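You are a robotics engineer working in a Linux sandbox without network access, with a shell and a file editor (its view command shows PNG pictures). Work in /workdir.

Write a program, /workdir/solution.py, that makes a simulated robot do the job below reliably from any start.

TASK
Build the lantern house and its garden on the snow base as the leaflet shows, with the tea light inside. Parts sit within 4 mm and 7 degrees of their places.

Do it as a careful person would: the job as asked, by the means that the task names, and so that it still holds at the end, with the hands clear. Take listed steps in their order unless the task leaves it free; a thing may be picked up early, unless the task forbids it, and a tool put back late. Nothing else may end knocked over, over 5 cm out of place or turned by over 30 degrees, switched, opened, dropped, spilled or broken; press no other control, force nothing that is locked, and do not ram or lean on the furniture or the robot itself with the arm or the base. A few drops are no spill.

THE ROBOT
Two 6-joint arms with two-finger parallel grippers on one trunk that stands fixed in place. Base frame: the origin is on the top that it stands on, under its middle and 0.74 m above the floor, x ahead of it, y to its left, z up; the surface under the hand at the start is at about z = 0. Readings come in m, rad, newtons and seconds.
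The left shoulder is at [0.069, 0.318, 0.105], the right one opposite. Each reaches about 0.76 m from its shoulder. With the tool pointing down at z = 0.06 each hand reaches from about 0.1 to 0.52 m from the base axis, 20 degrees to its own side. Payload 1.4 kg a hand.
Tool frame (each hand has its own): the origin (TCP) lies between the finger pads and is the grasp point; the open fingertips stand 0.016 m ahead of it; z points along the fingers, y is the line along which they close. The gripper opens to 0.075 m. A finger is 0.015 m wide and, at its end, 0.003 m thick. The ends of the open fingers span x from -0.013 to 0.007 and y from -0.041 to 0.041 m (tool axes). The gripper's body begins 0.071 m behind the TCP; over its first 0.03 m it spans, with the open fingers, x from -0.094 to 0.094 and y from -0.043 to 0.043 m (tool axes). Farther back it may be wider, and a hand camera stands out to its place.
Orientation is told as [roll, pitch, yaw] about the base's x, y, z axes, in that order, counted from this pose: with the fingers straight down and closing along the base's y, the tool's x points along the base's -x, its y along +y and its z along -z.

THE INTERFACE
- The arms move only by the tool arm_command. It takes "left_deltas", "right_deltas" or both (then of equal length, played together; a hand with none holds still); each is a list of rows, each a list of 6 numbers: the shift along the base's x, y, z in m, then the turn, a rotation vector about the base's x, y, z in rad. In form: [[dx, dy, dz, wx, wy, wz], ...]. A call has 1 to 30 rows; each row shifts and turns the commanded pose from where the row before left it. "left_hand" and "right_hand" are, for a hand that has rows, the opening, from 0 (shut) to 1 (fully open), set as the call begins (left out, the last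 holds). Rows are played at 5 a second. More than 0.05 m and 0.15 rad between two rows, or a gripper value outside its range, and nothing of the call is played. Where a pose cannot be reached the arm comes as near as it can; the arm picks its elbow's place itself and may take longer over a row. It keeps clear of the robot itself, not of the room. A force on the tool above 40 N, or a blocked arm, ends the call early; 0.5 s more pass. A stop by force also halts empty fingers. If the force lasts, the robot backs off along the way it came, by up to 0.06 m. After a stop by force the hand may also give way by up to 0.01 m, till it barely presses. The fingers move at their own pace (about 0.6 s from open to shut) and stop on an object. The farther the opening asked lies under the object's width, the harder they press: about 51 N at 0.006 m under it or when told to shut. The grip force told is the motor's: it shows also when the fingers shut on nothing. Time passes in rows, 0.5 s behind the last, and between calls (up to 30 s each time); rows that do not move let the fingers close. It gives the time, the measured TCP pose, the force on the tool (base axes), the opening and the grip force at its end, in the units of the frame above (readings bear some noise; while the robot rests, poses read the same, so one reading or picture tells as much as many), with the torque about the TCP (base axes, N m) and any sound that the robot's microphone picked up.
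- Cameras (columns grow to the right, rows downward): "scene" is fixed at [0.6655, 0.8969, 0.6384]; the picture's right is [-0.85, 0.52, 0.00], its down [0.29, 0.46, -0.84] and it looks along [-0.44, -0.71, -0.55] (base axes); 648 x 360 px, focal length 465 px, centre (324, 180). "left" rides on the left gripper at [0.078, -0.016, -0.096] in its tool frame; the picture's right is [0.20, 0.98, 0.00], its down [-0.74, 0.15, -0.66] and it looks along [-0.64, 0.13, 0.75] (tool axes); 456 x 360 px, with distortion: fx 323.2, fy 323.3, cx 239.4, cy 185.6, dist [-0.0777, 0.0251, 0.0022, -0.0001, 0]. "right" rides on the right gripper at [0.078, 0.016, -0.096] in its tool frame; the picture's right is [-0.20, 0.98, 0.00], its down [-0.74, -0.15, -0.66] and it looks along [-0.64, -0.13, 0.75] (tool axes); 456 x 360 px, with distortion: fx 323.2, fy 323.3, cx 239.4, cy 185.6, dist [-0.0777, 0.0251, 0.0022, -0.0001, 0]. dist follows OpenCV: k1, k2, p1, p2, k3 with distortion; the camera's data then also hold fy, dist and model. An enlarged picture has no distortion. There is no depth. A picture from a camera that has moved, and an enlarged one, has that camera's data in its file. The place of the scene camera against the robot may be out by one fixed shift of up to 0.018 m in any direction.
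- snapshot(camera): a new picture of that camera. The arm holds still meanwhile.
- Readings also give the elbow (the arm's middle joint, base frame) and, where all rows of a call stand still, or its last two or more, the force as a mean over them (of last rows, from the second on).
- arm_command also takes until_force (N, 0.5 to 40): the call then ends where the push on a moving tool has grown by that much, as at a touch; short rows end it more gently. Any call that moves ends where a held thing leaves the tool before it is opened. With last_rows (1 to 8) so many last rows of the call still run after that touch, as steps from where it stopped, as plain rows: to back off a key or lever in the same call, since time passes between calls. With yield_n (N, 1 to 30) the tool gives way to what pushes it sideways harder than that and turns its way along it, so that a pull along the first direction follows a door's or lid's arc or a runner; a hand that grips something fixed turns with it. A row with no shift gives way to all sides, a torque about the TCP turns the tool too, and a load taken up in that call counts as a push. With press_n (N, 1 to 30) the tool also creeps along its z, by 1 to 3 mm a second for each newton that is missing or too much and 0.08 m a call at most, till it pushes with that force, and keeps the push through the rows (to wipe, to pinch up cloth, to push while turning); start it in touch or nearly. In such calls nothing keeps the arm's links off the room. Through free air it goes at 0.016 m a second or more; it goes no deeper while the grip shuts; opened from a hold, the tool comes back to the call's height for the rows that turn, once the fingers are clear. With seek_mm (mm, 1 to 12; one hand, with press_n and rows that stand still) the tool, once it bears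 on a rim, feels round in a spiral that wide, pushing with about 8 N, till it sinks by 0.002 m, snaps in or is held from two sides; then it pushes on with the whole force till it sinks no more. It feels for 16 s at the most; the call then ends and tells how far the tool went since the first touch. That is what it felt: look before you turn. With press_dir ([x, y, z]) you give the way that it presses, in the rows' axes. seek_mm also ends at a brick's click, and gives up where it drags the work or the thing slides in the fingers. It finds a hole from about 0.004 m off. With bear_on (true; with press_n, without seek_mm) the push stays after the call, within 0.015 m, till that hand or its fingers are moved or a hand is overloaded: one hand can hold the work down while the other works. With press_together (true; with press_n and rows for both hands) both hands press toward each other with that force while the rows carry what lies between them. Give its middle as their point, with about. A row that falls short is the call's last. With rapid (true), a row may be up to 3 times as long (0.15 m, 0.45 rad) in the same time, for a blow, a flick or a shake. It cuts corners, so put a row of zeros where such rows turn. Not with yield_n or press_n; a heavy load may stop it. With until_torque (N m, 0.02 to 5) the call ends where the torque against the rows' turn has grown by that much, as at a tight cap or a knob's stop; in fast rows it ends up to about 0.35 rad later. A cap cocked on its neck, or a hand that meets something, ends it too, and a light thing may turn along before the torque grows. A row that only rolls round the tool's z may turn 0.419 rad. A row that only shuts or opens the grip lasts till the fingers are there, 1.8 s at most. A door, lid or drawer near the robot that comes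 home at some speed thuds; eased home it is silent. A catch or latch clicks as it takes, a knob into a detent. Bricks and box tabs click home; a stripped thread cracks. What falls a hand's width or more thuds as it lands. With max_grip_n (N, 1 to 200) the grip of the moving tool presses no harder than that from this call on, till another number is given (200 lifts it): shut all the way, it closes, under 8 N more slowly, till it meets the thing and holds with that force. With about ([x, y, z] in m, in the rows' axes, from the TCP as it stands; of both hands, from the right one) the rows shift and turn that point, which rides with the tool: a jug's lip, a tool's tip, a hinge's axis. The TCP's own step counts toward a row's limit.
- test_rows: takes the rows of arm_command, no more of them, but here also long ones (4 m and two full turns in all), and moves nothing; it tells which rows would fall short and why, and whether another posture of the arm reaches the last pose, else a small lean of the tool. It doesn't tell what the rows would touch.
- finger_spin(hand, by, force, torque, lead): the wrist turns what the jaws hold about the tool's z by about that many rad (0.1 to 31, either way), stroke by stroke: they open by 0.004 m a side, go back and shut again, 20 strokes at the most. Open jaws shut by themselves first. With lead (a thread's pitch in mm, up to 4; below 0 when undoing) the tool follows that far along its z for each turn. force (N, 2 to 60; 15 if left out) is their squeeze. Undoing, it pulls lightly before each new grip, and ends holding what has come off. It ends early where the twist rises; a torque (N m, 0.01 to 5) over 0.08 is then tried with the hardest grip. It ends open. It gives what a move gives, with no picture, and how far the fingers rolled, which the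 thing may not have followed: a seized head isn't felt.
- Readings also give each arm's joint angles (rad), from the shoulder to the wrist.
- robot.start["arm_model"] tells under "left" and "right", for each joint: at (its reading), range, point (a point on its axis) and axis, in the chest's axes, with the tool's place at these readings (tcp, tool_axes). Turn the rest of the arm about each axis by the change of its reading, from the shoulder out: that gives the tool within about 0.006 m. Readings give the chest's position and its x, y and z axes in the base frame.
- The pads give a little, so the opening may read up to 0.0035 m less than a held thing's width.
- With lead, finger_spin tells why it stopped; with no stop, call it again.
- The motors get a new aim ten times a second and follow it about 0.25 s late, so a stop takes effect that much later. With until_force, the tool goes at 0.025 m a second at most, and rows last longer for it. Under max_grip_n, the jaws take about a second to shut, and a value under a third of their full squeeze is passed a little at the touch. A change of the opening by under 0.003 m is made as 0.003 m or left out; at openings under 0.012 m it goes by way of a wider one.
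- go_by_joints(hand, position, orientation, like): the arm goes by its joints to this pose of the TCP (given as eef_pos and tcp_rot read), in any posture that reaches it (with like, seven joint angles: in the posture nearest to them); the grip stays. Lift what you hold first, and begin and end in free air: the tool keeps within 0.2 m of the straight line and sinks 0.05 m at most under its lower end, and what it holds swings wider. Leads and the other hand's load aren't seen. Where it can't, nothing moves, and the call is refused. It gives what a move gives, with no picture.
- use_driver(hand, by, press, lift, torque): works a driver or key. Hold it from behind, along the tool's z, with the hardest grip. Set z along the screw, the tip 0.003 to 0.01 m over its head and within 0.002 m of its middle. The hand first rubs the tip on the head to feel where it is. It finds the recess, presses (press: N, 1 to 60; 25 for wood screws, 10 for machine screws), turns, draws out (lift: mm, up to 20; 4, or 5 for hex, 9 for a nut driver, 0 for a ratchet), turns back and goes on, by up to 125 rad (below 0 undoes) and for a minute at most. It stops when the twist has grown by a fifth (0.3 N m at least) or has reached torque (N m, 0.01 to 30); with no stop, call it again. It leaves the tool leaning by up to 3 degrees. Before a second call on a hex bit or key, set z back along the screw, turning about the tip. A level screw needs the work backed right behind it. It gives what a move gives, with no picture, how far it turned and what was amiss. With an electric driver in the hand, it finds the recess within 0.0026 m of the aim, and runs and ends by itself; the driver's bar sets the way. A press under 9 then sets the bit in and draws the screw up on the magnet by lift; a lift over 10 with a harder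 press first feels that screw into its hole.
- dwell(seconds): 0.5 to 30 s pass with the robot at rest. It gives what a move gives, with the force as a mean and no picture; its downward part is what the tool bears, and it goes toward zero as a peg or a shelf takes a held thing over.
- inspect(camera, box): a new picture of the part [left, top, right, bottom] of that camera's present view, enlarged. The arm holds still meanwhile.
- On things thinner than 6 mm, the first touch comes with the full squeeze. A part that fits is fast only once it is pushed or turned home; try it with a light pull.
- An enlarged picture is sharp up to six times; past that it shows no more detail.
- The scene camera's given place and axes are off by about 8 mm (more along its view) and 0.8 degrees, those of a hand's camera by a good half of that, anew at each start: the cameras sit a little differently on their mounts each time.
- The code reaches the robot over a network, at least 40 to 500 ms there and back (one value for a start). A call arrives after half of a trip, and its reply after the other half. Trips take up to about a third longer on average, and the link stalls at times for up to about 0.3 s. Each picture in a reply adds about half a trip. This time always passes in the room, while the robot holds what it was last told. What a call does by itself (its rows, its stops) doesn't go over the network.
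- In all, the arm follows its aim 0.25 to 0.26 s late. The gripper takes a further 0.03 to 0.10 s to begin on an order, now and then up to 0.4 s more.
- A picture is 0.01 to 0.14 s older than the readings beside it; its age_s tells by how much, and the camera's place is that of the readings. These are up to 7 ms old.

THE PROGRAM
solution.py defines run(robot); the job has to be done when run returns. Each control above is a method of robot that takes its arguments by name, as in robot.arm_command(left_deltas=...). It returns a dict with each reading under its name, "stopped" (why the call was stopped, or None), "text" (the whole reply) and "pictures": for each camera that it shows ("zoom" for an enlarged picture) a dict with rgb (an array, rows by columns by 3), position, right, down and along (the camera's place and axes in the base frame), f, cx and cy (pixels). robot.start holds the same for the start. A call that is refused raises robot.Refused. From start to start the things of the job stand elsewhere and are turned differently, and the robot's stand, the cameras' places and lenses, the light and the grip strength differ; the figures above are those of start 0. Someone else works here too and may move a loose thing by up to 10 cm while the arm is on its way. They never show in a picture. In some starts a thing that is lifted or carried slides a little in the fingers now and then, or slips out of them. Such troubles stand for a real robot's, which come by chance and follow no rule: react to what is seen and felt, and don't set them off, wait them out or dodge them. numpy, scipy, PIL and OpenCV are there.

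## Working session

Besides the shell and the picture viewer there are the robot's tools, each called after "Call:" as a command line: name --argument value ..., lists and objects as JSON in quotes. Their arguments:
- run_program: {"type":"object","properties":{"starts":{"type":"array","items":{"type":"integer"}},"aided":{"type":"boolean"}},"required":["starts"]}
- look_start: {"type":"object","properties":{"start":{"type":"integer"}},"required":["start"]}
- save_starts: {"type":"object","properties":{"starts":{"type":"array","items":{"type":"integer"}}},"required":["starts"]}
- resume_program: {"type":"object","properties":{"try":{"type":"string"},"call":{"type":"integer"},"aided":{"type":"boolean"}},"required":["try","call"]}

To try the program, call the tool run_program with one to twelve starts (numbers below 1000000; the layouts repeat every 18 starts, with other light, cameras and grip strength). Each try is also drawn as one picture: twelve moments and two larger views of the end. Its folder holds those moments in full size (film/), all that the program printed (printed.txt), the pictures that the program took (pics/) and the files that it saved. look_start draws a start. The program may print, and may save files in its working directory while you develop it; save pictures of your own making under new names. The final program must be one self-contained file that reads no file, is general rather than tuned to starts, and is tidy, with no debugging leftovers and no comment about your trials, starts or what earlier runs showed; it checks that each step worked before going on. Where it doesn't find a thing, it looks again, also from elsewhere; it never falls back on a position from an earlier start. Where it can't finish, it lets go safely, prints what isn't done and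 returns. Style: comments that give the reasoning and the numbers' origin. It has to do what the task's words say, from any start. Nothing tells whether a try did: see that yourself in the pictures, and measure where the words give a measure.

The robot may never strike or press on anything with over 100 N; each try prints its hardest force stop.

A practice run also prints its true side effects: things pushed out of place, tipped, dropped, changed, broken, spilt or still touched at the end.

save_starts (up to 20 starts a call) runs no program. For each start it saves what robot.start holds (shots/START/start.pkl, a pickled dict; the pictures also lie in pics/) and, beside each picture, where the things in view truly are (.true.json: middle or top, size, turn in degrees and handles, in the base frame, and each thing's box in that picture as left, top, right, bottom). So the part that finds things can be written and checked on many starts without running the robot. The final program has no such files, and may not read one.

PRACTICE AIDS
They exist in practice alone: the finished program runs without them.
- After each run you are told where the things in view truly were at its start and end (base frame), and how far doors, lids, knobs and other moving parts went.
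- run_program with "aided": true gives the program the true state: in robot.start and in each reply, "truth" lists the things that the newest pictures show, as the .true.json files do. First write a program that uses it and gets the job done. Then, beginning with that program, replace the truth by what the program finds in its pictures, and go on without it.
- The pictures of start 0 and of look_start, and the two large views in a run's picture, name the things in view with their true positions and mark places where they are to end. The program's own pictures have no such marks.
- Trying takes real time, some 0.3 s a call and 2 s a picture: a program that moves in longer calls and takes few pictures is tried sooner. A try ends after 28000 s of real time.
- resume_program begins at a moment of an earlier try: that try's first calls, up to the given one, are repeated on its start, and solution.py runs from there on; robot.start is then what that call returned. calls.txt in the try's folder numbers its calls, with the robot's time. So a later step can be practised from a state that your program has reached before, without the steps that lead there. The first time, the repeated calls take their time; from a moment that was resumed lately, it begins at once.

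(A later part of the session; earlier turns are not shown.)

```bash
cd /workdir; grep -v -E "^   track (base|rack)  0.[789]" runs/026_start1/printed.txt | cut -c1-120 | head -215
```

```text
find rack 0.17 0.2 [-0.005 -0.001  0.005]
find garden block 0.26 0.29 [ 0.001 -0.004 -0.001]
find roof 0.34 0.43 [ 0.002  0.    -0.001]
find tall tree 0.21 0.36 [-0.001 -0.001 -0.   ]
find small tree 0.25 0.34 [-0.006 -0.     0.001]
find tea light 0.25 0.48 [-0.    -0.002  0.   ]
find snowman 0.12 0.16 [-0.025  0.006  0.034]
find chimney 0.12 0.28 [-0.002 -0.005  0.005]
find hat 0.29 0.51 [-0.001 -0.001  0.001]
# mark tea light 60
  plan right 2.6 (0, 0)
   track tea light  0.85 103 [ 0.6 -0.8 -0.1] [-0.1 -0.2 -0. ]
  plan right 2.6 (0, 0)
   track tea light  0.85 106 [-1.   1.5 -0.8] [-0.2 -0.1 -0. ]
  grip [-0.   0.1  0.4 -0.3  0.1 -0.1] gap 36.3 38.0
   track tea light  0.77 71 [-0.7 -0.1 -0.4] [0.5 0.1 0. ]
# mark over tea light 71
   track tea light  0.8 74 [0.  0.  0.3] [ 0.  -0.1  0. ]
   dab [-0.1  0.  -0. ] [ 1.1 -1.2 -1.5] [-2.8 -1.2  1.9]
   dab [-0.2  0.6 -1.2] [ 0.3  0.7 -7.5] [1.9 0.9 0.8]
     on [ 0.1  0.9 -8.4] [0.3 0.3 2.2]
   track tea light  0.72 49 [-0.1 -0.1 -0.2] [-0.  0.  0.]
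   home [0.4 0.2 0.4] [0.3 0.3 2.2]
   track tea light  0.87 82 [-0.1 -0.2 -0.6] [ 0.5 -0.5 -0. ]
   sits True [-0.4 -0.  -0.6 -0.  -0.7 -0. ]
  TRUE [ 0. -1. -0.] foot 0.013 tilt 0 yaw -177 base [0.281, -0.147] -85.0
# mark left wall 82
  plan right 1.1 (0, -15)
   track left wall  0.87 171 [-0.3 -0.4 -0.3] [-0.4  0.4 -0.3]
  plan right 1.1 (0, -15)
   track left wall  0.68 120 [ 1.2 -0.4 -0.2] [ 0.1 -0.1 -0.1]
  grip [-0.2 -0.2  0.3 -0.1 -0.  -0.1] gap 4.1 5.0
   track left wall  0.69 99 [-0.7 -0.1  0.4] [-0.1 -0.3  0.2]
# mark over left wall 94
   track left wall  0.71 101 [-0.  -0.   0.1] [ 0.1 -0.1  0. ]
   dab [ 0.  -0.1 -0. ] [ 0.4 -0.3 -4.6] [-0.3 -0.5 -0.9]
     on [ 0.6 -0.2 -9. ] [ 0.4 -0.2 -0.8]
     on [ 0.2  0.1 -9.3] [-0.2 -1.2  1.7]
   track left wall  0.84 61 [0. 0. 0.] [-0.1 -0.  -0.1]
   home [0.6 0.1 0.3] [-0.2 -1.2  1.7]
   track left wall  0.63 102 [ 0.3  0.2 -0.4] [ 0.3  0.1 -0. ]
   sits True [-0.4 -0.  -0.4 -0.3 -0.1 -0. ]
  TRUE [-0.  0.  0.] foot 0.011 tilt 0 yaw -180 base [0.281, -0.147] -85.0
# mark right wall 106
  plan right 1.2 (0, -15)
   track right wall  0.64 126 [ 0.   0.5 -0.3] [-0.   0.1 -0.2]
  plan right 1.2 (0, -15)
   track right wall  0.61 105 [-0.2 -0.6 -0.6] [ 0.2  0.1 -0.2]
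  grip [ 0.6 -0.3 -0.  -0.2 -0.  -0. ] gap 4.1 5.0
   track right wall  0.7 100 [-0.2 -0.1  0. ] [-0.1  0.1  0.1]
# mark over right wall 117
   track right wall  0.74 105 [ 0. -0.  0.] [0. 0. 0.]
   dab [0.1 0.  0. ] [-0.9 -0.2  0. ] [ 0.  -1.4  3.9]
   dab [0.3 0.1 0.3] [-0.7  0.3  0. ] [-1.1 -0.4  3.2]
   dab [0.8 0.2 0.3] [ 0.3  0.  -4. ] [-0.3 -0.9 -0.4]
     on [ 0.6  0.1 -9.1] [1.2 0.4 0.6]
     on [ 0.6  0.2 -9. ] [ 0.3 -1.1  1.9]
   track right wall  0.85 62 [-0.1  0.  -0. ] [-0.   0.  -0.1]
   home [ 0.  -0.3  0.2] [ 0.3 -1.1  1.9]
   track right wall  0.61 100 [ 0.1 -0.3 -0.3] [-0.4  0.  -0. ]
   sits True [-0.2  0.1 -0.3  0.4 -0.1 -0. ]
  TRUE [-1. -0.  0.] foot 0.011 tilt 1 yaw -180 base [0.281, -0.147] -85.0
# mark red gable 131
  plan right 2.7 (1, -25)
   track red gable  0.64 132 [-0.3  0.5 -0.3] [0.1 0.1 0.3]
  plan right 2.7 (1, -25)
   track red gable  0.77 142 [ 0.4 -0.4 -1. ] [ 0.1  0.  -0.7]
  grip [ 0.1 -0.8  0.9  0.1 -0.1  0.1] gap 4.1 5.0
   track red gable  0.55 100 [-1.  -0.2  0.1] [ 0.  -0.1  0.1]
# mark over red gable 144
   track red gable  0.54 98 [ 0. -0.  0.] [ 0.  0. -0.]
   dab [ 0.1  0.  -0. ] [ 0.7 -0.6 -0.1] [0.3 0.8 2.5]
   dab [-0.2  0.3  0.1] [ 1.2 -0.1 -0.3] [-1.2 -0.3  2.8]
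   dab [-0.6  0.3  0.1] [-0.3  0.4 -5.3] [-0.2  0.2 -0.5]
     on [-0.8  0.5 -8.9] [ 1.4 -0.1  1.3]
     on [-1.3  0.1 -9.2] [0.3 0.  1.8]
   track red gable  0.72 76 [0. 0. 0.] [ 0.1  0.  -0. ]
   home [-0.8 -0.2 -0.5] [0.3 0.  1.8]
   track red gable  0.77 145 [ 0.   0.1 -0.4] [ 0.   0.  -0.2]
   sits True [-0.1  0.1 -0.4 -0.   0.  -0.2]
  TRUE [-0.  0. -0.] foot 0.011 tilt 0 yaw 0 base [0.281, -0.147] -85.0
# mark white gable 157
  plan right 3.3 (1, -30)
   track white gable  0.75 122 [-0.5 -0.1  0.1] [-0.   0.2  0.4]
  plan right 3.3 (1, -30)
   track white gable  0.76 106 [-0.3 -0.  -0.5] [ 0.   0.2 -0.6]
  grip [-0.4  0.5  0.2  0.1 -0.2  0. ] gap 4.1 5.0
   track white gable  0.65 94 [0.7 0.1 1. ] [-0.2  0.   0.6]
# mark over white gable 169
   track white gable  0.75 52 [-0.1 -0.1  0. ] [ 0.2 -0.  -0. ]
   dab [ 0. -0.  0.] [-0.8 -0.8 -0.5] [ 0.2 -1.4  2.4]
   dab [ 0.2  0.2 -0.2] [ 0.6 -0.7 -0.6] [0.9 0.6 3.1]
   dab [-0.2  0.4 -0.2] [0.  0.7 0.3] [-0.5 -0.2  1.9]
   dab [-0.7  0.2 -0.1] [-0.3 -0.6 -0.2] [ 1.4 -0.4  4.2]
   dab [-1.   0.4 -0.1] [-1.2 -0.7 -0.5] [1.5 0.5 2.8]
   dab [ 1.2  0.2 -0.1] [ 1.1 -0.2 -0.4] [ 1.  -0.5  2.7]
   track white gable  0.74 70 [-0.  0.  0.] [ 0.1 -0.  -0. ]
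   dab [-0.9  0.7 -0.1] [-1.7  0.3 -0.4] [-1.   0.3  0.2]
   dab [ 0.1  1.  -0.1] [-0.6  1.   0.5] [0.1 0.  2.8]
   dab [ 1.9  0.2 -0.1] [ 3.3  0.2 -4.5] [0.  0.1 0.4]
     on [ 2.9  0.1 -8. ] [ 0.6 -0.3 -0.3]
   track white gable WIDE 0.76 37 [-2.  -0.2  1.1] [ 0.4 -0.7 -0.2]
   home [-2.   0.7  1.5] [ 0.6 -0.3 -0.3]
   track white gable  0.81 91 [ 0.3  0.  -0.3] [-0.  -0.  -0.4]
   sits True [-0.   0.3 -0.3  0.  -0.  -0.4]
  TRUE [ 0.  1. -0.] foot 0.011 tilt 0 yaw 0 base [0.281, -0.147] -85.0
# mark roof 192
  plan right 1.8 (0, -15)
   track roof  0.95 312 [-1.4  0.5 -2.3] [-0.1  0.2 -0.2]
  plan right 1.8 (0, -15)
   track roof  0.9 255 [-0.3  0.6 -0.6] [-0.1 -0.1  0.2]
  grip [ 0.   0.5  0.4 -0.2 -0.2 -0. ] gap 17.4 18.0
   track roof  0.86 208 [ 0.4 -0.1 -0.3] [ 0.2 -0.  -0. ]
# mark over roof 203
   track roof  0.86 208 [-0. -0.  0.] [-0.  0.  0.]
   dab [ 0.1 -0.1  0.1] [-2.3 -1.4 -5.9] [-0.1  0.7 -0.3]
     on [-3.6 -0.3 -6.6] [0.9 0.1 1.2]
   track roof  0.86 207 [-0. -0.  0.] [-0.  0.  0.]
   home [-1.7  0.1  1.1] [0.9 0.1 1.2]
   track roof  0.92 255 [-1.6  0.1 -0.2] [-0.1  0.3 -0. ]
   sits True [ 1.4 -0.2 -0.2  0.1 -0.3 -0. ]
  TRUE [-0. -4.  1.] foot 0.073 tilt 0 yaw 90 base [0.281, -0.147] -85.0
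# mark chimney 214
  plan right 1.1 (0, -20)
   track chimney  0.86 109 [ 1.4  5.1 -0.6] [ 0.1 -0.3  0.3]
  plan right 1.1 (0, -20)
   track chimney  0.85 110 [ 0.7  0.9 -0.4] [ 0.2 -0.2  0. ]
  grip [-0.6 -0.1  0.  -0.1 -0.2  0.2] gap 19.2 20.8
   track roof  0.95 177 [-1.3  0.4 -0.4] [-0.1  0.6 -0. ]
   track chimney  0.82 79 [-0.6 -0.1  0.5] [ 0.7 -0.5 -0. ]
# mark over chimney 226
   track roof  0.94 180 [-0.5 -0.5  0.6] [ 0.  -0.1  0. ]
   track chimney  0.78 76 [ 0.  -0.   0.1] [-0.  -0.1  0. ]
   dab [-0.  0.  0.] [-0.1 -0.8 -1.7] [1.3 0.1 2.4]
   track roof  0.94 180 [0.2 0.  0.1] [-0. -0.  0.]
   track chimney  0.77 75 [ 0. -0.  0.] [-0.  -0.1  0. ]
   dab [ 1.1  0.7 -1.3] [ 1.6  0.7 -2. ] [-0.4  0.9  1.9]
   track roof  0.94 182 [ 0.3 -0.   0. ] [ 0.  -0.1  0. ]
   track chimney  0.77 74 [ 0. -0.  0.] [ 0. -0.  0.]
   dab [ 0.3  0.6 -1.4] [ 0.5  1.2 -1.9] [0.5 0.1 2. ]
   track roof  0.94 181 [ 0.2 -0.  -0. ] [ 0.  -0.1 -0. ]
   track chimney  0.79 76 [ 0. -0.  0.] [-0.1 -0.   0. ]
   dab [ 0.7  0.  -1.5] [ 1.2 -0.  -1.8] [-0.1  0.4  1.8]
   track roof  0.96 183 [ 0.3  0.  -0.1] [ 0.  -0.1 -0. ]
   track chimney  0.77 74 [-0. -0.  0.] [ 0.  -0.1  0. ]
   dab [-0.4  0.4 -1.5] [-0.2  0.6 -1.8] [0.8 0.3 4.2]
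   track roof  0.93 178 [0.4 0.  0. ] [-0.   0.1  0. ]
   track chimney  0.81 78 [ 0. -0.  0.] [-0. -0.  0.]
   dab [ 2.3  0.9 -1.5] [ 0.7  0.3 -7.3] [-0.1  0.5 -0.5]
     on [ -1.    0.3 -12.3] [-0.4 -1.1 -0.8]
     on [  0.5   1.1 -13.2] [-0.5  1.2  2.2]
     back [ 1.9  0.2 -0. ]
   track roof  0.93 174 [-2.1 -0.1 -0.2] [ 0.1 -0.1 -0. ]
   track chimney  0.59 24 [ 0.1 -0.  -0. ] [-0.  0.  0.]
   home [ 0.4 -0.1 -0.1] [ 1.  -0.3  0.8]
   track roof  0.94 152 [-0.3 -0.4  0.4] [0.  0.2 0. ]
   track chimney  0.86 71 [-0.2 -0.   0. ] [ 0.4 -0.4 -0. ]
   sits True [ 0.3 -0.1  0.   0.1  0.5 -0. ]
  TRUE [-1. -1.  0.] foot 0.141 tilt 0 yaw 148 base [0.281, -0.147] -85.0
# mark star 258
  plan right 2.2 (0, -20)
   track garden block  0.86 207 [-1.4  2.  -1.8] [0.2 0.2 0. ]
   track star  0.8 114 [-0.1 -0.6 -0.1] [ 0.1  0.3 -0.1]
  plan right 2.3 (0, -20)
   track star  0.83 120 [ 0.8  0.  -0.3] [-0.  -0.1  0.2]
  grip [-0.1 -0.5 -0.2 -0.2 -0.2  0.2] gap 8.5 9.0
   track star  0.87 100 [-0.5 -0.1  0.1] [ 0.4 -0.   0. ]
# mark over star 270
   track star  0.6 29 [-0.   0.1 -0. ] [-0. -0.  0.]
   dab [ 0.1  0.  -0. ] [-0.5 -0.7  0.8] [ 0.  -0.2  3.3]
   dab [0.9 0.1 1. ] [ 1.8 -0.2  0.6] [-0.1  0.8  3. ]
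   dab [0.5 0.2 1. ] [ 0.1  1.4 -4.9] [ 0.1  0.6 -1.1]
     on [-0.4  1.  -9.1] [-0.3  0.4 -0.1]
     on [ 0.1  1.6 -9.3] [0.4 0.2 1.4]
   track base  0.62 26 [ 0.6 -0.5  0.3] [0.  0.  0.2]
   track star  0.0 0 [ 0. -0.  0.] [0. 0. 0.]
   home [-1.   0.3 -0.8] [0.4 0.2 1.4]
   track star  0.79 88 [0.1 0.5 0.1] [-0.7  0.6 -0.1]
   sits True [ 1.1 -0.8  0.1  0.7  0.7 -0.1]
  TRUE [-1. -0.  1.] foot 0.01 tilt 1 yaw -180 base [0.281, -0.147] -85.0
# mark small tree 283
  plan right 1.3 (1, 0)
   track small tree  0.92 129 [ 5.2 -2.4 -0.7] [-0.4 -0.5  0.1]
  plan right 1.3 (1, 0)
   track small tree  0.91 128 [-0.3  1.6 -0.4] [ 0.  -0.1  0. ]
  ! 291 stopped in row 1 (right hand): the force on the tool passed its limit at 40 N (the readings are from after the s
the right arm stopped: stopped in row 1 (right hand): the force on the tool passed its limit at 40 N (the readings are f
  plan right 1.3 (1, 0)
  WATCH 292 small tree (array([ 0.2  , -0.343,  0.038]), 0) -> [ 0.205 -0.327  0.13 ] 17 3.0
  WATCH 293 small tree (array([ 0.205, -0.327,  0.13 ]), 17) -> [ 0.205 -0.327  0.134] 18 -1.0
   track small tree WIDE 0.26 36 [-7.1 -2.3  0.5] [ 4.5 -6.6  0.6]
the small tree is not where it was; trying again
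  WATCH 295 small tree (array([ 0.205, -0.327,  0.134]), 18) -> [ 0.295 -0.294  0.732] 131 50.0
  WATCH 301 small tree (array([ 0.295, -0.294,  0.732]), 131) -> [-0.095 -0.24   0.184] 25 -92.0
  WATCH 302 small tree (array([-0.095, -0.24 ,  0.184]), 25) -> [-0.061 -0.312  0.133] 19 -79.0
find small tree 0.03 0.04 [-0.03   0.033 -0.021]
  WATCH 304 small tree (array([-0.061, -0.312,  0.133]), 19) -> [ 0.236 -0.178  0.198] 23 61.0
  WATCH 305 small tree (array([ 0.236, -0.178,  0.198]), 23) -> [ 0.275 -0.316  0.197] 29 -2.0
  WATCH 307 small tree (array([ 0.275, -0.316,  0.197]), 29) -> [-0.1   -0.233  0.15 ] 31 -137.0
  WATCH 308 small tree (array([-0.1  , -0.233,  0.15 ]), 31) -> [-0.1   -0.244  0.148] 31 -132.0
find small tree 0.06 0.11 [-0.003  0.064  0.   ]
  WATCH 310 small tree (array([-0.1  , -0.244,  0.148]), 31) -> [ 0.325 -0.326  0.215] 47 -4.0
  WATCH 311 small tree (array([ 0.325, -0.326,  0.215]), 47) -> [ 0.311 -0.413  0.219] 49 -30.0
  WATCH 313 small tree (array([ 0.311, -0.413,  0.219]), 49) -> [-0.019 -0.118  0.182] 26 -146.0
  WATCH 314 small tree (array([-0.019, -0.118,  0.182]), 26) -> [-0.096 -0.212  0.138] 14 -69.0
find small tree 0.04 0.04 [-0.045  0.031  0.   ]
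  WATCH 316 small tree (array([-0.096, -0.212,  0.138]), 14) -> [ 0.149 -0.105  0.229] 41 107.0
  WATCH 317 small tree (array([ 0.149, -0.105,  0.229]), 41) -> [ 0.242 -0.213  0.202] 49 2.0
  WATCH 319 small tree (array([ 0.242, -0.213,  0.202]), 49) -> [-0.069 -0.159  0.153] 40 173.0
find small tree 0.02 0.06 [ 0.047  0.046 -0.021]
  WATCH 321 small tree (array([-0.069, -0.159,  0.153]), 40) -> [ 0.313 -0.202  0.291] 48 35.0
  WATCH 323 small tree (array([ 0.313, -0.202,  0.291]), 48) -> [ 0.359 -0.211  0.247] 35 32.0
  WATCH 325 small tree (array([ 0.359, -0.211,  0.247]), 35) -> [ 0.352 -0.139  0.229] 53 36.0
  WATCH 327 small tree (array([ 0.352, -0.139,  0.229]), 53) -> [ 0.307 -0.313  0.221] 21 -153.0
  WATCH 329 small tree (array([ 0.307, -0.313,  0.221]), 21) -> [ 0.204 -0.101  0.227] 61 65.0
```

```bash
cd /workdir; wc -l src/*.py dev/*.py; cat src/a_geom.py src/b_kin.py src/c_solid.py
```

```text
   110 src/a_geom.py
    68 src/b_kin.py
   231 src/c_solid.py
   182 src/d_kit.py
    58 src/d_tool.py
   259 src/e_vision.py
   213 src/f_arm.py
   113 src/g_plan.py
   261 src/h_scene.py
    72 src/i_grasp.py
   228 src/j_job.py
    17 dev/a3.py
    35 dev/a4.py
    27 dev/a5.py
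    19 dev/a6.py
    11 dev/a7.py
     4 dev/blob.py
    16 dev/c1.py
    71 dev/common.py
    74 dev/core0.py
    12 dev/d1.py
    23 dev/d2.py
     5 dev/d3.py
    21 dev/draw_layouts.py
    17 dev/e1.py
    20 dev/e2.py
    25 dev/e3.py
    39 dev/e4.py
    62 dev/e5.py
     9 dev/e6.py
     6 dev/e7.py
     7 dev/e8.py
    32 dev/e9.py
     4 dev/ed.py
    75 dev/exp_common.py
    25 dev/fake.py
    12 dev/jl.py
    22 dev/kin0.py
    12 dev/layouts.py
    22 dev/leaf.py
     7 dev/lg.py
    22 dev/lib.py
    10 dev/m1.py
    19 dev/m2.py
    39 dev/m3.py
    41 dev/m4.py
    17 dev/m5.py
    33 dev/off.py
   439 dev/old_solution_e5.py
     3 dev/p1.py
     6 dev/parts.py
    10 dev/r1.py
    16 dev/s1.py
     5 dev/s2.py
     9 dev/sh.py
    43 dev/shapes0.py
    18 dev/t1.py
    39 dev/t2.py
    24 dev/t3.py
    31 dev/t4.py
    11 dev/t5.py
    40 dev/t6.py
    27 dev/t7.py
    10 dev/tr.py
    10 dev/v.py
    24 dev/vlib.py
    63 dev/xlib.py
  3535 total
import copy

import cv2
import numpy as np
from scipy.optimize import least_squares
from scipy.sparse.csgraph import dijkstra
from scipy.spatial.distance import cdist
from scipy.spatial.transform import Rotation

MM = 0.001
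DEG = np.pi / 180
EX, EY, EZ = np.eye(3)
RANDOM = np.random.default_rng(0)


# ---------------------------------------------------------------- geometry

def rot(vector):
    return Rotation.from_rotvec(np.reshape(vector, (-1, 3))).as_matrix().reshape(np.shape(vector) + (3,))


def rotvec(matrix):
    return Rotation.from_matrix(matrix.reshape(-1, 3, 3)).as_rotvec().reshape(matrix.shape[:-1])


def pose(R=None, p=None):
    """4 x 4 pose(s) from rotation(s) and place(s)."""
    R = np.eye(3) if R is None else np.asarray(R, float)
    p = np.zeros(3) if p is None else np.asarray(p, float)
    T = np.zeros(np.broadcast_shapes(R.shape[:-2], p.shape[:-1]) + (4, 4))
    T[..., :3, :3], T[..., :3, 3], T[..., 3, 3] = R, p, 1
    return T


def turn(axis, angle):
    """Pose(s) turned about coordinate axis 0, 1 or 2."""
    c, s = np.cos(angle), np.sin(angle)
    T = np.zeros(np.shape(angle) + (4, 4))
    i, j = (axis + 1) % 3, (axis + 2) % 3
    T[..., axis, axis] = T[..., 3, 3] = 1
    T[..., i, i], T[..., i, j], T[..., j, i], T[..., j, j] = c, -s, s, c
    return T


def shift(x=0.0, y=0.0, z=0.0):
    return pose(p=np.stack(np.broadcast_arrays(x, y, z), -1))


def standing(x, y, z=0.0, yaw=0.0):
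    return shift(x, y, z) @ turn(2, yaw)


def inv(T):
    Rt = np.swapaxes(T[..., :3, :3], -1, -2)
    return pose(Rt, -(Rt @ T[..., :3, 3:])[..., 0])


def apply(T, points):
    """Points (n x 3) carried by one pose, or by each of a stack of poses."""
    return points @ np.swapaxes(T[..., :3, :3], -1, -2) + T[..., None, :3, 3]


def place_of(T):
    return T[..., :3, 3]


def yaw_of(T):
    return np.arctan2(T[..., 1, 0], T[..., 0, 0])


def tilt_of(T):
    return np.arccos(np.clip(T[..., 2, 2], -1, 1))


def dot(a, b):
    return np.einsum("...i,...i", a, b)


def norm(v):
    return np.sqrt(dot(v, v))


def unit(v):
    return v / np.maximum(norm(v), 1e-12)[..., None]


def wrap(angle):
    return (angle + np.pi) % (2 * np.pi) - np.pi


def step_between(A, B):
    """Shift and turn (base axes) that lead from pose A to pose B: a row of arm_command."""
    return np.concatenate([place_of(B) - place_of(A), rotvec(B[..., :3, :3] @ np.swapaxes(A[..., :3, :3], -1, -2))], -1)


def stepped(T, step):
    step = np.asarray(step, float)
    return pose(rot(step[..., 3:]) @ T[..., :3, :3], place_of(T) + step[..., :3])


def line(A, B, length, angle):
    """Poses from just after A up to B, at most `length` and `angle` apart."""
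    step = step_between(A, B)
    n = int(max(1, np.ceil(max(norm(step[:3]) / length, norm(step[3:]) / angle) - 1e-6)))
    return stepped(A, np.arange(1, n + 1)[:, None] / n * step)


def combinations(*axes):
    """Every combination of the given values, one flat array for each axis."""
    return [a.ravel() for a in np.meshgrid(*axes, indexing="ij")]


# ---------------------------------------------------------------- the arms
# Link lengths and joint ranges are those of robot.start["arm_model"], brought to the upright posture.

HANDS = ("left", "right")
SIDE = {"left": 1, "right": -1}
UPPER_ARM, FOREARM, WRIST_DROP = 0.264, (0.245, 0.06), 0.074
SHOULDER_OFFSET = 0.02
WRIST_TO_TCP = np.array([-0.044, 0.0, -0.1663])
JOINT_LOW = np.array([-2.583, -1.536, 0.035, -1.536, 0.035, -2.059])
JOINT_HIGH = np.array([3.019, 2.059, 3.054, 1.536, 3.107, 2.059])
FINGERS_DOWN = pose(np.diag([-1.0, 1.0, -1.0]))
FULL_GAP = 0.075


def arm_foot(hand):
    return np.array([0.06, 0.3 * SIDE[hand], 0.105])


def link_frames(hand, q):
    """Frames of upper arm, forearm, wrist link and tool for joint angles q (... x 6)."""
    s = -SIDE[hand]                                      # the left arm counts three joints the other way
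    upper = pose(p=arm_foot(hand)) @ turn(2, s * q[..., 0]) @ shift(x=SHOULDER_OFFSET) @ turn(1, q[..., 1])
    fore = upper @ shift(z=UPPER_ARM) @ turn(1, q[..., 2] - np.pi / 2)
    wrist = fore @ shift(FOREARM[0], 0, FOREARM[1]) @ turn(1, q[..., 3] - np.pi / 2) @ shift(z=-WRIST_DROP)
    tool = (wrist @ turn(0, -s * (q[..., 4] - np.pi / 2)) @ turn(2, -s * q[..., 5])
            @ pose(p=WRIST_TO_TCP) @ FINGERS_DOWN)
    return upper, fore, wrist, tool


def forward(hand, q):
    return link_frames(hand, q)[-1]


def inverse(hand, T):
    """Joint angles for tool pose(s) T, and how far (rad) they stay from the ends of their ranges."""
    s = -SIDE[hand]
    R = (T @ FINGERS_DOWN)[..., :3, :3]
    w = place_of(T) - R @ WRIST_TO_TCP - arm_foot(hand)
    swing = np.arctan2(w[..., 1], w[..., 0])
    M = turn(2, -swing)[..., :3, :3] @ R
    pitch = np.arctan2(M[..., 0, 2], M[..., 2, 2])
    side = -np.arcsin(np.clip(M[..., 1, 2], -1, 1))
    roll = np.arctan2(M[..., 1, 0], M[..., 1, 1])
    x = np.hypot(w[..., 0], w[..., 1]) - SHOULDER_OFFSET + WRIST_DROP * np.sin(pitch)
    z = w[..., 2] + WRIST_DROP * np.cos(pitch)
    fore = np.hypot(*FOREARM)
    cos_bend = (x * x + z * z - UPPER_ARM ** 2 - fore ** 2) / (2 * UPPER_ARM * fore)
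    bend = np.arccos(np.clip(cos_bend, -1, 1))
    q2 = np.arctan2(x, z) - np.arctan2(fore * np.sin(bend), UPPER_ARM + fore * np.cos(bend))
    q3 = bend + np.arctan2(FOREARM[1], FOREARM[0])
    q = np.stack([s * swing, q2, q3, wrap(pitch - q2 - q3 + np.pi), np.pi / 2 - s * side, -s * roll], -1)
    return q, np.where(np.abs(cos_bend) < 1, joint_room(q), -1.0)


def hand_reach(q):
    """How far out from the shoulder the elbow lies, and from the elbow the wrist's last joint."""
    pitch = q[..., 1] + q[..., 2]
    fore = FOREARM[0] * np.sin(pitch) - FOREARM[1] * np.cos(pitch) + WRIST_DROP * np.sin(pitch + q[..., 3])
    return UPPER_ARM * np.sin(q[..., 1]), fore


def joint_room(q):
    """Distance (rad) from the joints' ends. Singular postures count as ends: a nearly straight elbow, a wrist bent
    far aside and a wrist over the foot."""
    room = np.minimum(q - JOINT_LOW, JOINT_HIGH - q).min(-1)
    return np.min([room, q[..., 2] - 0.5, 1.1 - np.abs(q[..., 4] - np.pi / 2), 10 * (sum(hand_reach(q)) - 0.02)], 0)


# ---------------------------------------------------------------- paints
# Brightness when lit, red against green and blue against green (logarithms, for a picture scaled to white), then how
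# far brightness and colour stray. Measured on the things in pictures from both hands, under different lights.

WHITE = (0.05, -0.01, 0.01, 0.2, 0.05)
RED = (-0.9, 0.87, 0.05, 0.3, 0.14)
DARK_GREEN = (-1.0, -0.45, -0.23, 0.3, 0.1)
LIGHT_GREEN = (-0.75, -0.34, -0.48, 0.3, 0.09)
ORANGE = (-0.7, 0.52, -0.42, 0.35, 0.11)
GOLD = (-0.5, 0.27, -0.9, 0.35, 0.2)
AMBER = (-0.45, 0.24, -0.55, 0.3, 0.12)
BLUE = (-0.75, -0.42, 0.52, 0.35, 0.2)
SLATE = (-1.05, -0.07, 0.09, 0.3, 0.05)
BLACK = (-1.25, -0.01, 0.02, 0.3, 0.07)
WOOD = (-0.7, 0.28, -0.31, 0.3, 0.07)
BEECH = (-0.55, 0.25, -0.28, 0.3, 0.05)
BIRCH = (-0.25, 0.13, -0.23, 0.25, 0.06)
OAK = (-0.5, 0.16, -0.22, 0.25, 0.05)


# ---------------------------------------------------------------- solids
# A solid gives distances (for clearance and for what hides what), points on its skin (for colours and for carried
# things) and edges (for fitting it into a picture). An edge is a row of five vectors and a colour: its place, its
# direction, the normals of its two faces, and the way out of the solid.

def along(corners, spacing, closed=True):
    """Points spread along a polygon, and the direction of its side at each."""
    points, directions = [], []
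    for a, b in zip(corners, np.roll(corners, -1, 0) if closed else corners[1:]):
        n = max(1, int(round(norm(b - a) / spacing)))
        points.append(a + ((np.arange(n) + 0.5) / n)[:, None] * (b - a))
        directions.append(np.tile(unit(b - a), (n, 1)))
    return np.vstack(points), np.vstack(directions)


def edge_rows(point, direction, face_a, face_b, out=None):
    out = face_a + face_b if out is None else out
    return np.stack(np.broadcast_arrays(point, direction, face_a, face_b, out), -2).reshape(-1, 5, 3)


def carried(T, rows):
    """Rows of one place and some directions, seen from the frame that T leads to."""
    rows = rows @ T[:3, :3].T
    rows[:, 0] += place_of(T)
    return rows


def swept(vectors, angles):
    """Vectors turned about z by each of the angles."""
    return apply(turn(2, angles), vectors)


class Solid:
    """An outline (mm, in x and z, anticlockwise) extruded along y or, with no thickness, turned about z."""
    CELL, BORDER = 0.4 * MM, 0.02

    def __init__(self, outline, thickness=None, paint=WHITE, at=None):
        flat = np.array(outline, float) * MM
        self.corners = np.insert(flat, 1, 0, 1)
        self.half = None if thickness is None else thickness * MM / 2
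        self.paint, self.at = paint, np.eye(4) if at is None else at
        self.size = np.ptp(flat, axis=0).max()
        if not self.half:
            flat = np.vstack([flat, flat[::-1] * [-1, 1]])
        self.low, self.high = flat.min(0) - self.BORDER, flat.max(0) + self.BORDER
        self.cell = max(self.CELL, self.size / 400)
        mask = np.zeros(np.ceil((self.high - self.low) / self.cell).astype(int)[::-1] + 1, np.uint8)
        cv2.fillPoly(mask, [np.round((flat - self.low) / self.cell * 16).astype(np.int32)], 1, shift=4)
        outside, inside = (cv2.distanceTransform(m, cv2.DIST_L2, cv2.DIST_MASK_PRECISE) for m in (1 - mask, mask))
        self.table = np.where(mask, 1 - inside, outside) * self.cell

    def distance(self, points):
        """Signed distance from the solid."""
        points = (points - place_of(self.at)) @ self.at[:3, :3]
        u = points[..., 0] if self.half else np.hypot(points[..., 0], points[..., 1])
        v = points[..., 2]
        uc, vc = np.clip(u, self.low[0], self.high[0]), np.clip(v, self.low[1], self.high[1])
        d = self.table[((vc - self.low[1]) / self.cell + 0.5).astype(int), ((uc - self.low[0]) / self.cell + 0.5).astype(int)]
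        d = d + 0.85 * np.hypot(u - uc, v - vc)
        if not self.half:
            return d
        e = np.abs(points[..., 1]) - self.half
        return np.minimum(np.maximum(d, e), 0) + np.hypot(np.maximum(d, 0), np.maximum(e, 0))

    def skin(self, spacing):
        """Rows of a point on the surface and the normal there, about evenly spread."""
        rim, direction = along(self.corners, spacing, closed=bool(self.half))
        rows = np.stack([rim, np.cross(EY, direction)], 1)
        if self.half:
            x, z = combinations(*(np.arange(a + spacing / 2, b, spacing) for a, b in zip(rim.min(0)[::2], rim.max(0)[::2])))
            grid = np.stack([x, 0 * x, z], -1)
            grid = grid[self.distance(apply(self.at, grid)) < 0]
            layers = along(np.outer([-1, 1], self.half * EY), spacing, closed=False)[0]
            rows = [rows + [y, 0 * y] for y in layers]
            rows += [np.stack([grid + s * self.half * EY, 0 * grid + s * EY], 1) for s in (-1, 1)]
        else:
            rows = [swept(row, np.linspace(0, 2 * np.pi, int(2 * np.pi * row[0, 0] / spacing) + 1, endpoint=False) + k)
                    for k, row in enumerate(rows)]
        return carried(self.at, np.vstack(rows))

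    def edges(self, coarseness=1):
        spacing = max(2 * MM, self.size / 45) * coarseness
        point, direction = along(self.corners, spacing, closed=bool(self.half))
        normal = np.cross(EY, direction)
        ahead = unit(np.roll(self.corners, -1, 0) - self.corners)
        behind = np.roll(ahead, 1, 0)
        convex = np.cross(ahead, behind)[:, 1] > 1e-6
        if not self.half:
            convex &= self.corners[:, 0] > 0
        corner, before, after = self.corners[convex], np.cross(EY, behind[convex]), np.cross(EY, ahead[convex])
        if self.half:
            rows = [edge_rows(point + s * self.half * EY, direction, s * EY, normal) for s in (-1, 1)]
            rows += [edge_rows(corner + y, EY, before, after)
                     for y in along(np.outer([-1, 1], self.half * EY), spacing, closed=False)[0]]
        else:
            half_facet = coarseness * np.pi / 48
            a = np.arange(half_facet, 2 * np.pi, 2 * half_facet)
            rows = [edge_rows(swept(point, a), swept(direction, a), swept(normal, a - half_facet), swept(normal, a + half_facet)),
                    edge_rows(swept(corner, a), swept(EY[None], a), swept(before, a), swept(after, a))]
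        return carried(self.at, np.vstack(rows))


class Mark:
    """A line (mm) drawn on a flat face; seen from the side of `facing`, the paint lies to its left."""

    def __init__(self, corners, facing, paint, closed=True):
        self.corners, self.facing, self.paint, self.closed = np.array(corners, float) * MM, facing, paint, closed
        self.at = np.eye(4)

    def edges(self):
        point, direction = along(self.corners, 2.5 * MM, self.closed)
        return carried(self.at, edge_rows(point, direction, self.facing, np.zeros(3), np.cross(direction, self.facing)))


class Body:
    """The shape of a thing: solids, and marks on them, in one frame. Its sketch is a coarse set of its main edges."""

    def __init__(self, *pieces):
        self.pieces = pieces
        self.solids = [p for p in pieces if isinstance(p, Solid)]
        self.skin, self.skin_paint = painted(self.solids, [s.skin(max(4 * MM, s.size / 18)) for s in self.solids])
        self.edges, self.edge_paint = painted(pieces, [p.edges() for p in pieces])
        plain = [s for s in self.solids if s.size > 5 * MM]
        self.sketch, self.sketch_paint = painted(plain, [s.edges(coarseness=4) for s in plain])
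        self.lumps, self.paints = [s.edges(coarseness=4)[:, 0] for s in plain], {s.paint for s in plain}
        self.middle = (self.edges[:, 0].min(0) + self.edges[:, 0].max(0)) / 2
        self.radius = norm(self.edges[:, 0] - self.middle).max()

    def distance(self, points):
        return np.min([np.ones(points.shape[:-1])] + [s.distance(points) for s in self.solids], 0)

    def pieces_at(self, T):
        pieces = [copy.copy(p) for p in self.pieces]
        for piece in pieces:
            piece.at = T @ piece.at
        return pieces


def painted(pieces, rows):
    """The rows of all the pieces in one array, and the paint of each row."""
    paints = np.repeat([p.paint for p in pieces], [len(r) for r in rows], 0)
    return np.vstack(rows or [np.zeros((0, 2, 3))]), paints.astype(np.float32)


class Balls:
    """A cluster of balls that can stand in for a body as an obstacle."""

    def __init__(self, centres, radii):
        self.centres, self.radii, self.middle = centres, radii, centres.mean(0)
        self.radius = (norm(centres - self.middle) + radii).max()

    def distance(self, points):
        return (cdist(points.reshape(-1, 3), self.centres) - self.radii).min(1).reshape(points.shape[:-1])


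def rectangle(x0, x1, z0, z1):
    return [(x0, z0), (x1, z0), (x1, z1), (x0, z1)]


def arc(radius, x, z, first, last, count):
    return [(x + radius * np.cos(a), z + radius * np.sin(a)) for a in np.linspace(first, last, count) * DEG]


def mirrored(right_half):
    return right_half + [(-x, z) for x, z in right_half[::-1] if x > 0]


def block(length, width, height, paint=WHITE):
    return Solid(rectangle(-length / 2, length / 2, 0, height), width, paint)


def turned(profile, paint=WHITE, at=None):
    return Solid([(0, profile[0][1])] + profile + [(0, profile[-1][1])], None, paint, at)


def rod(radius, z0, z1, paint=WHITE, at=None):
    return turned([(radius, z0), (radius, z1)], paint, at)


def clearance(centres, radii, obstacles, enough=0.04):
    """Least gap between each set of balls (k x n x 3) and the obstacles (body, pose, extra margin), up to `enough`."""
    gaps = np.full(centres.shape[:2], float(enough))
    flat = centres.reshape(-1, 3)
    all_radii = np.tile(radii, len(centres))
    squares = (flat ** 2).sum(-1)
    for body, T, margin in obstacles:
        middle = apply(T, body.middle[None])[0]
        near = np.nonzero(squares - 2 * flat @ middle + middle @ middle < (body.radius + margin + enough + all_radii) ** 2)[0]
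        if len(near):
            d = body.distance(apply(inv(T), flat[near])) - all_radii[near] - margin
            gaps.flat[near] = np.minimum(gaps.flat[near], d)
    return gaps.min(1)


def hidden(eye, points, obstacles):
    """Which of the points one of the obstacles hides from the eye."""
    length = norm(eye - points)
    ray = (eye - points) / length[:, None]
    result = np.zeros(len(points), bool)
    for body, T, _ in obstacles:
        to_middle = apply(T, body.middle[None])[0] - points
        nearest = (to_middle * ray).sum(1)
        half_chord = np.sqrt(np.maximum(body.radius ** 2 - (to_middle ** 2).sum(1) + nearest ** 2, 0))
        first, last = np.maximum(nearest - half_chord, 0), np.minimum(nearest + half_chord, length)
        k = np.nonzero((last > first) & ~result)[0]
        steps = first[k, None] + (last - first)[k, None] * np.linspace(0, 1, 40) ** 1.4
        samples = points[k, None] + steps[..., None] * ray[k, None]
        result[k] = (body.distance(apply(inv(T), samples)) <= 0).any(1)
    return result
```

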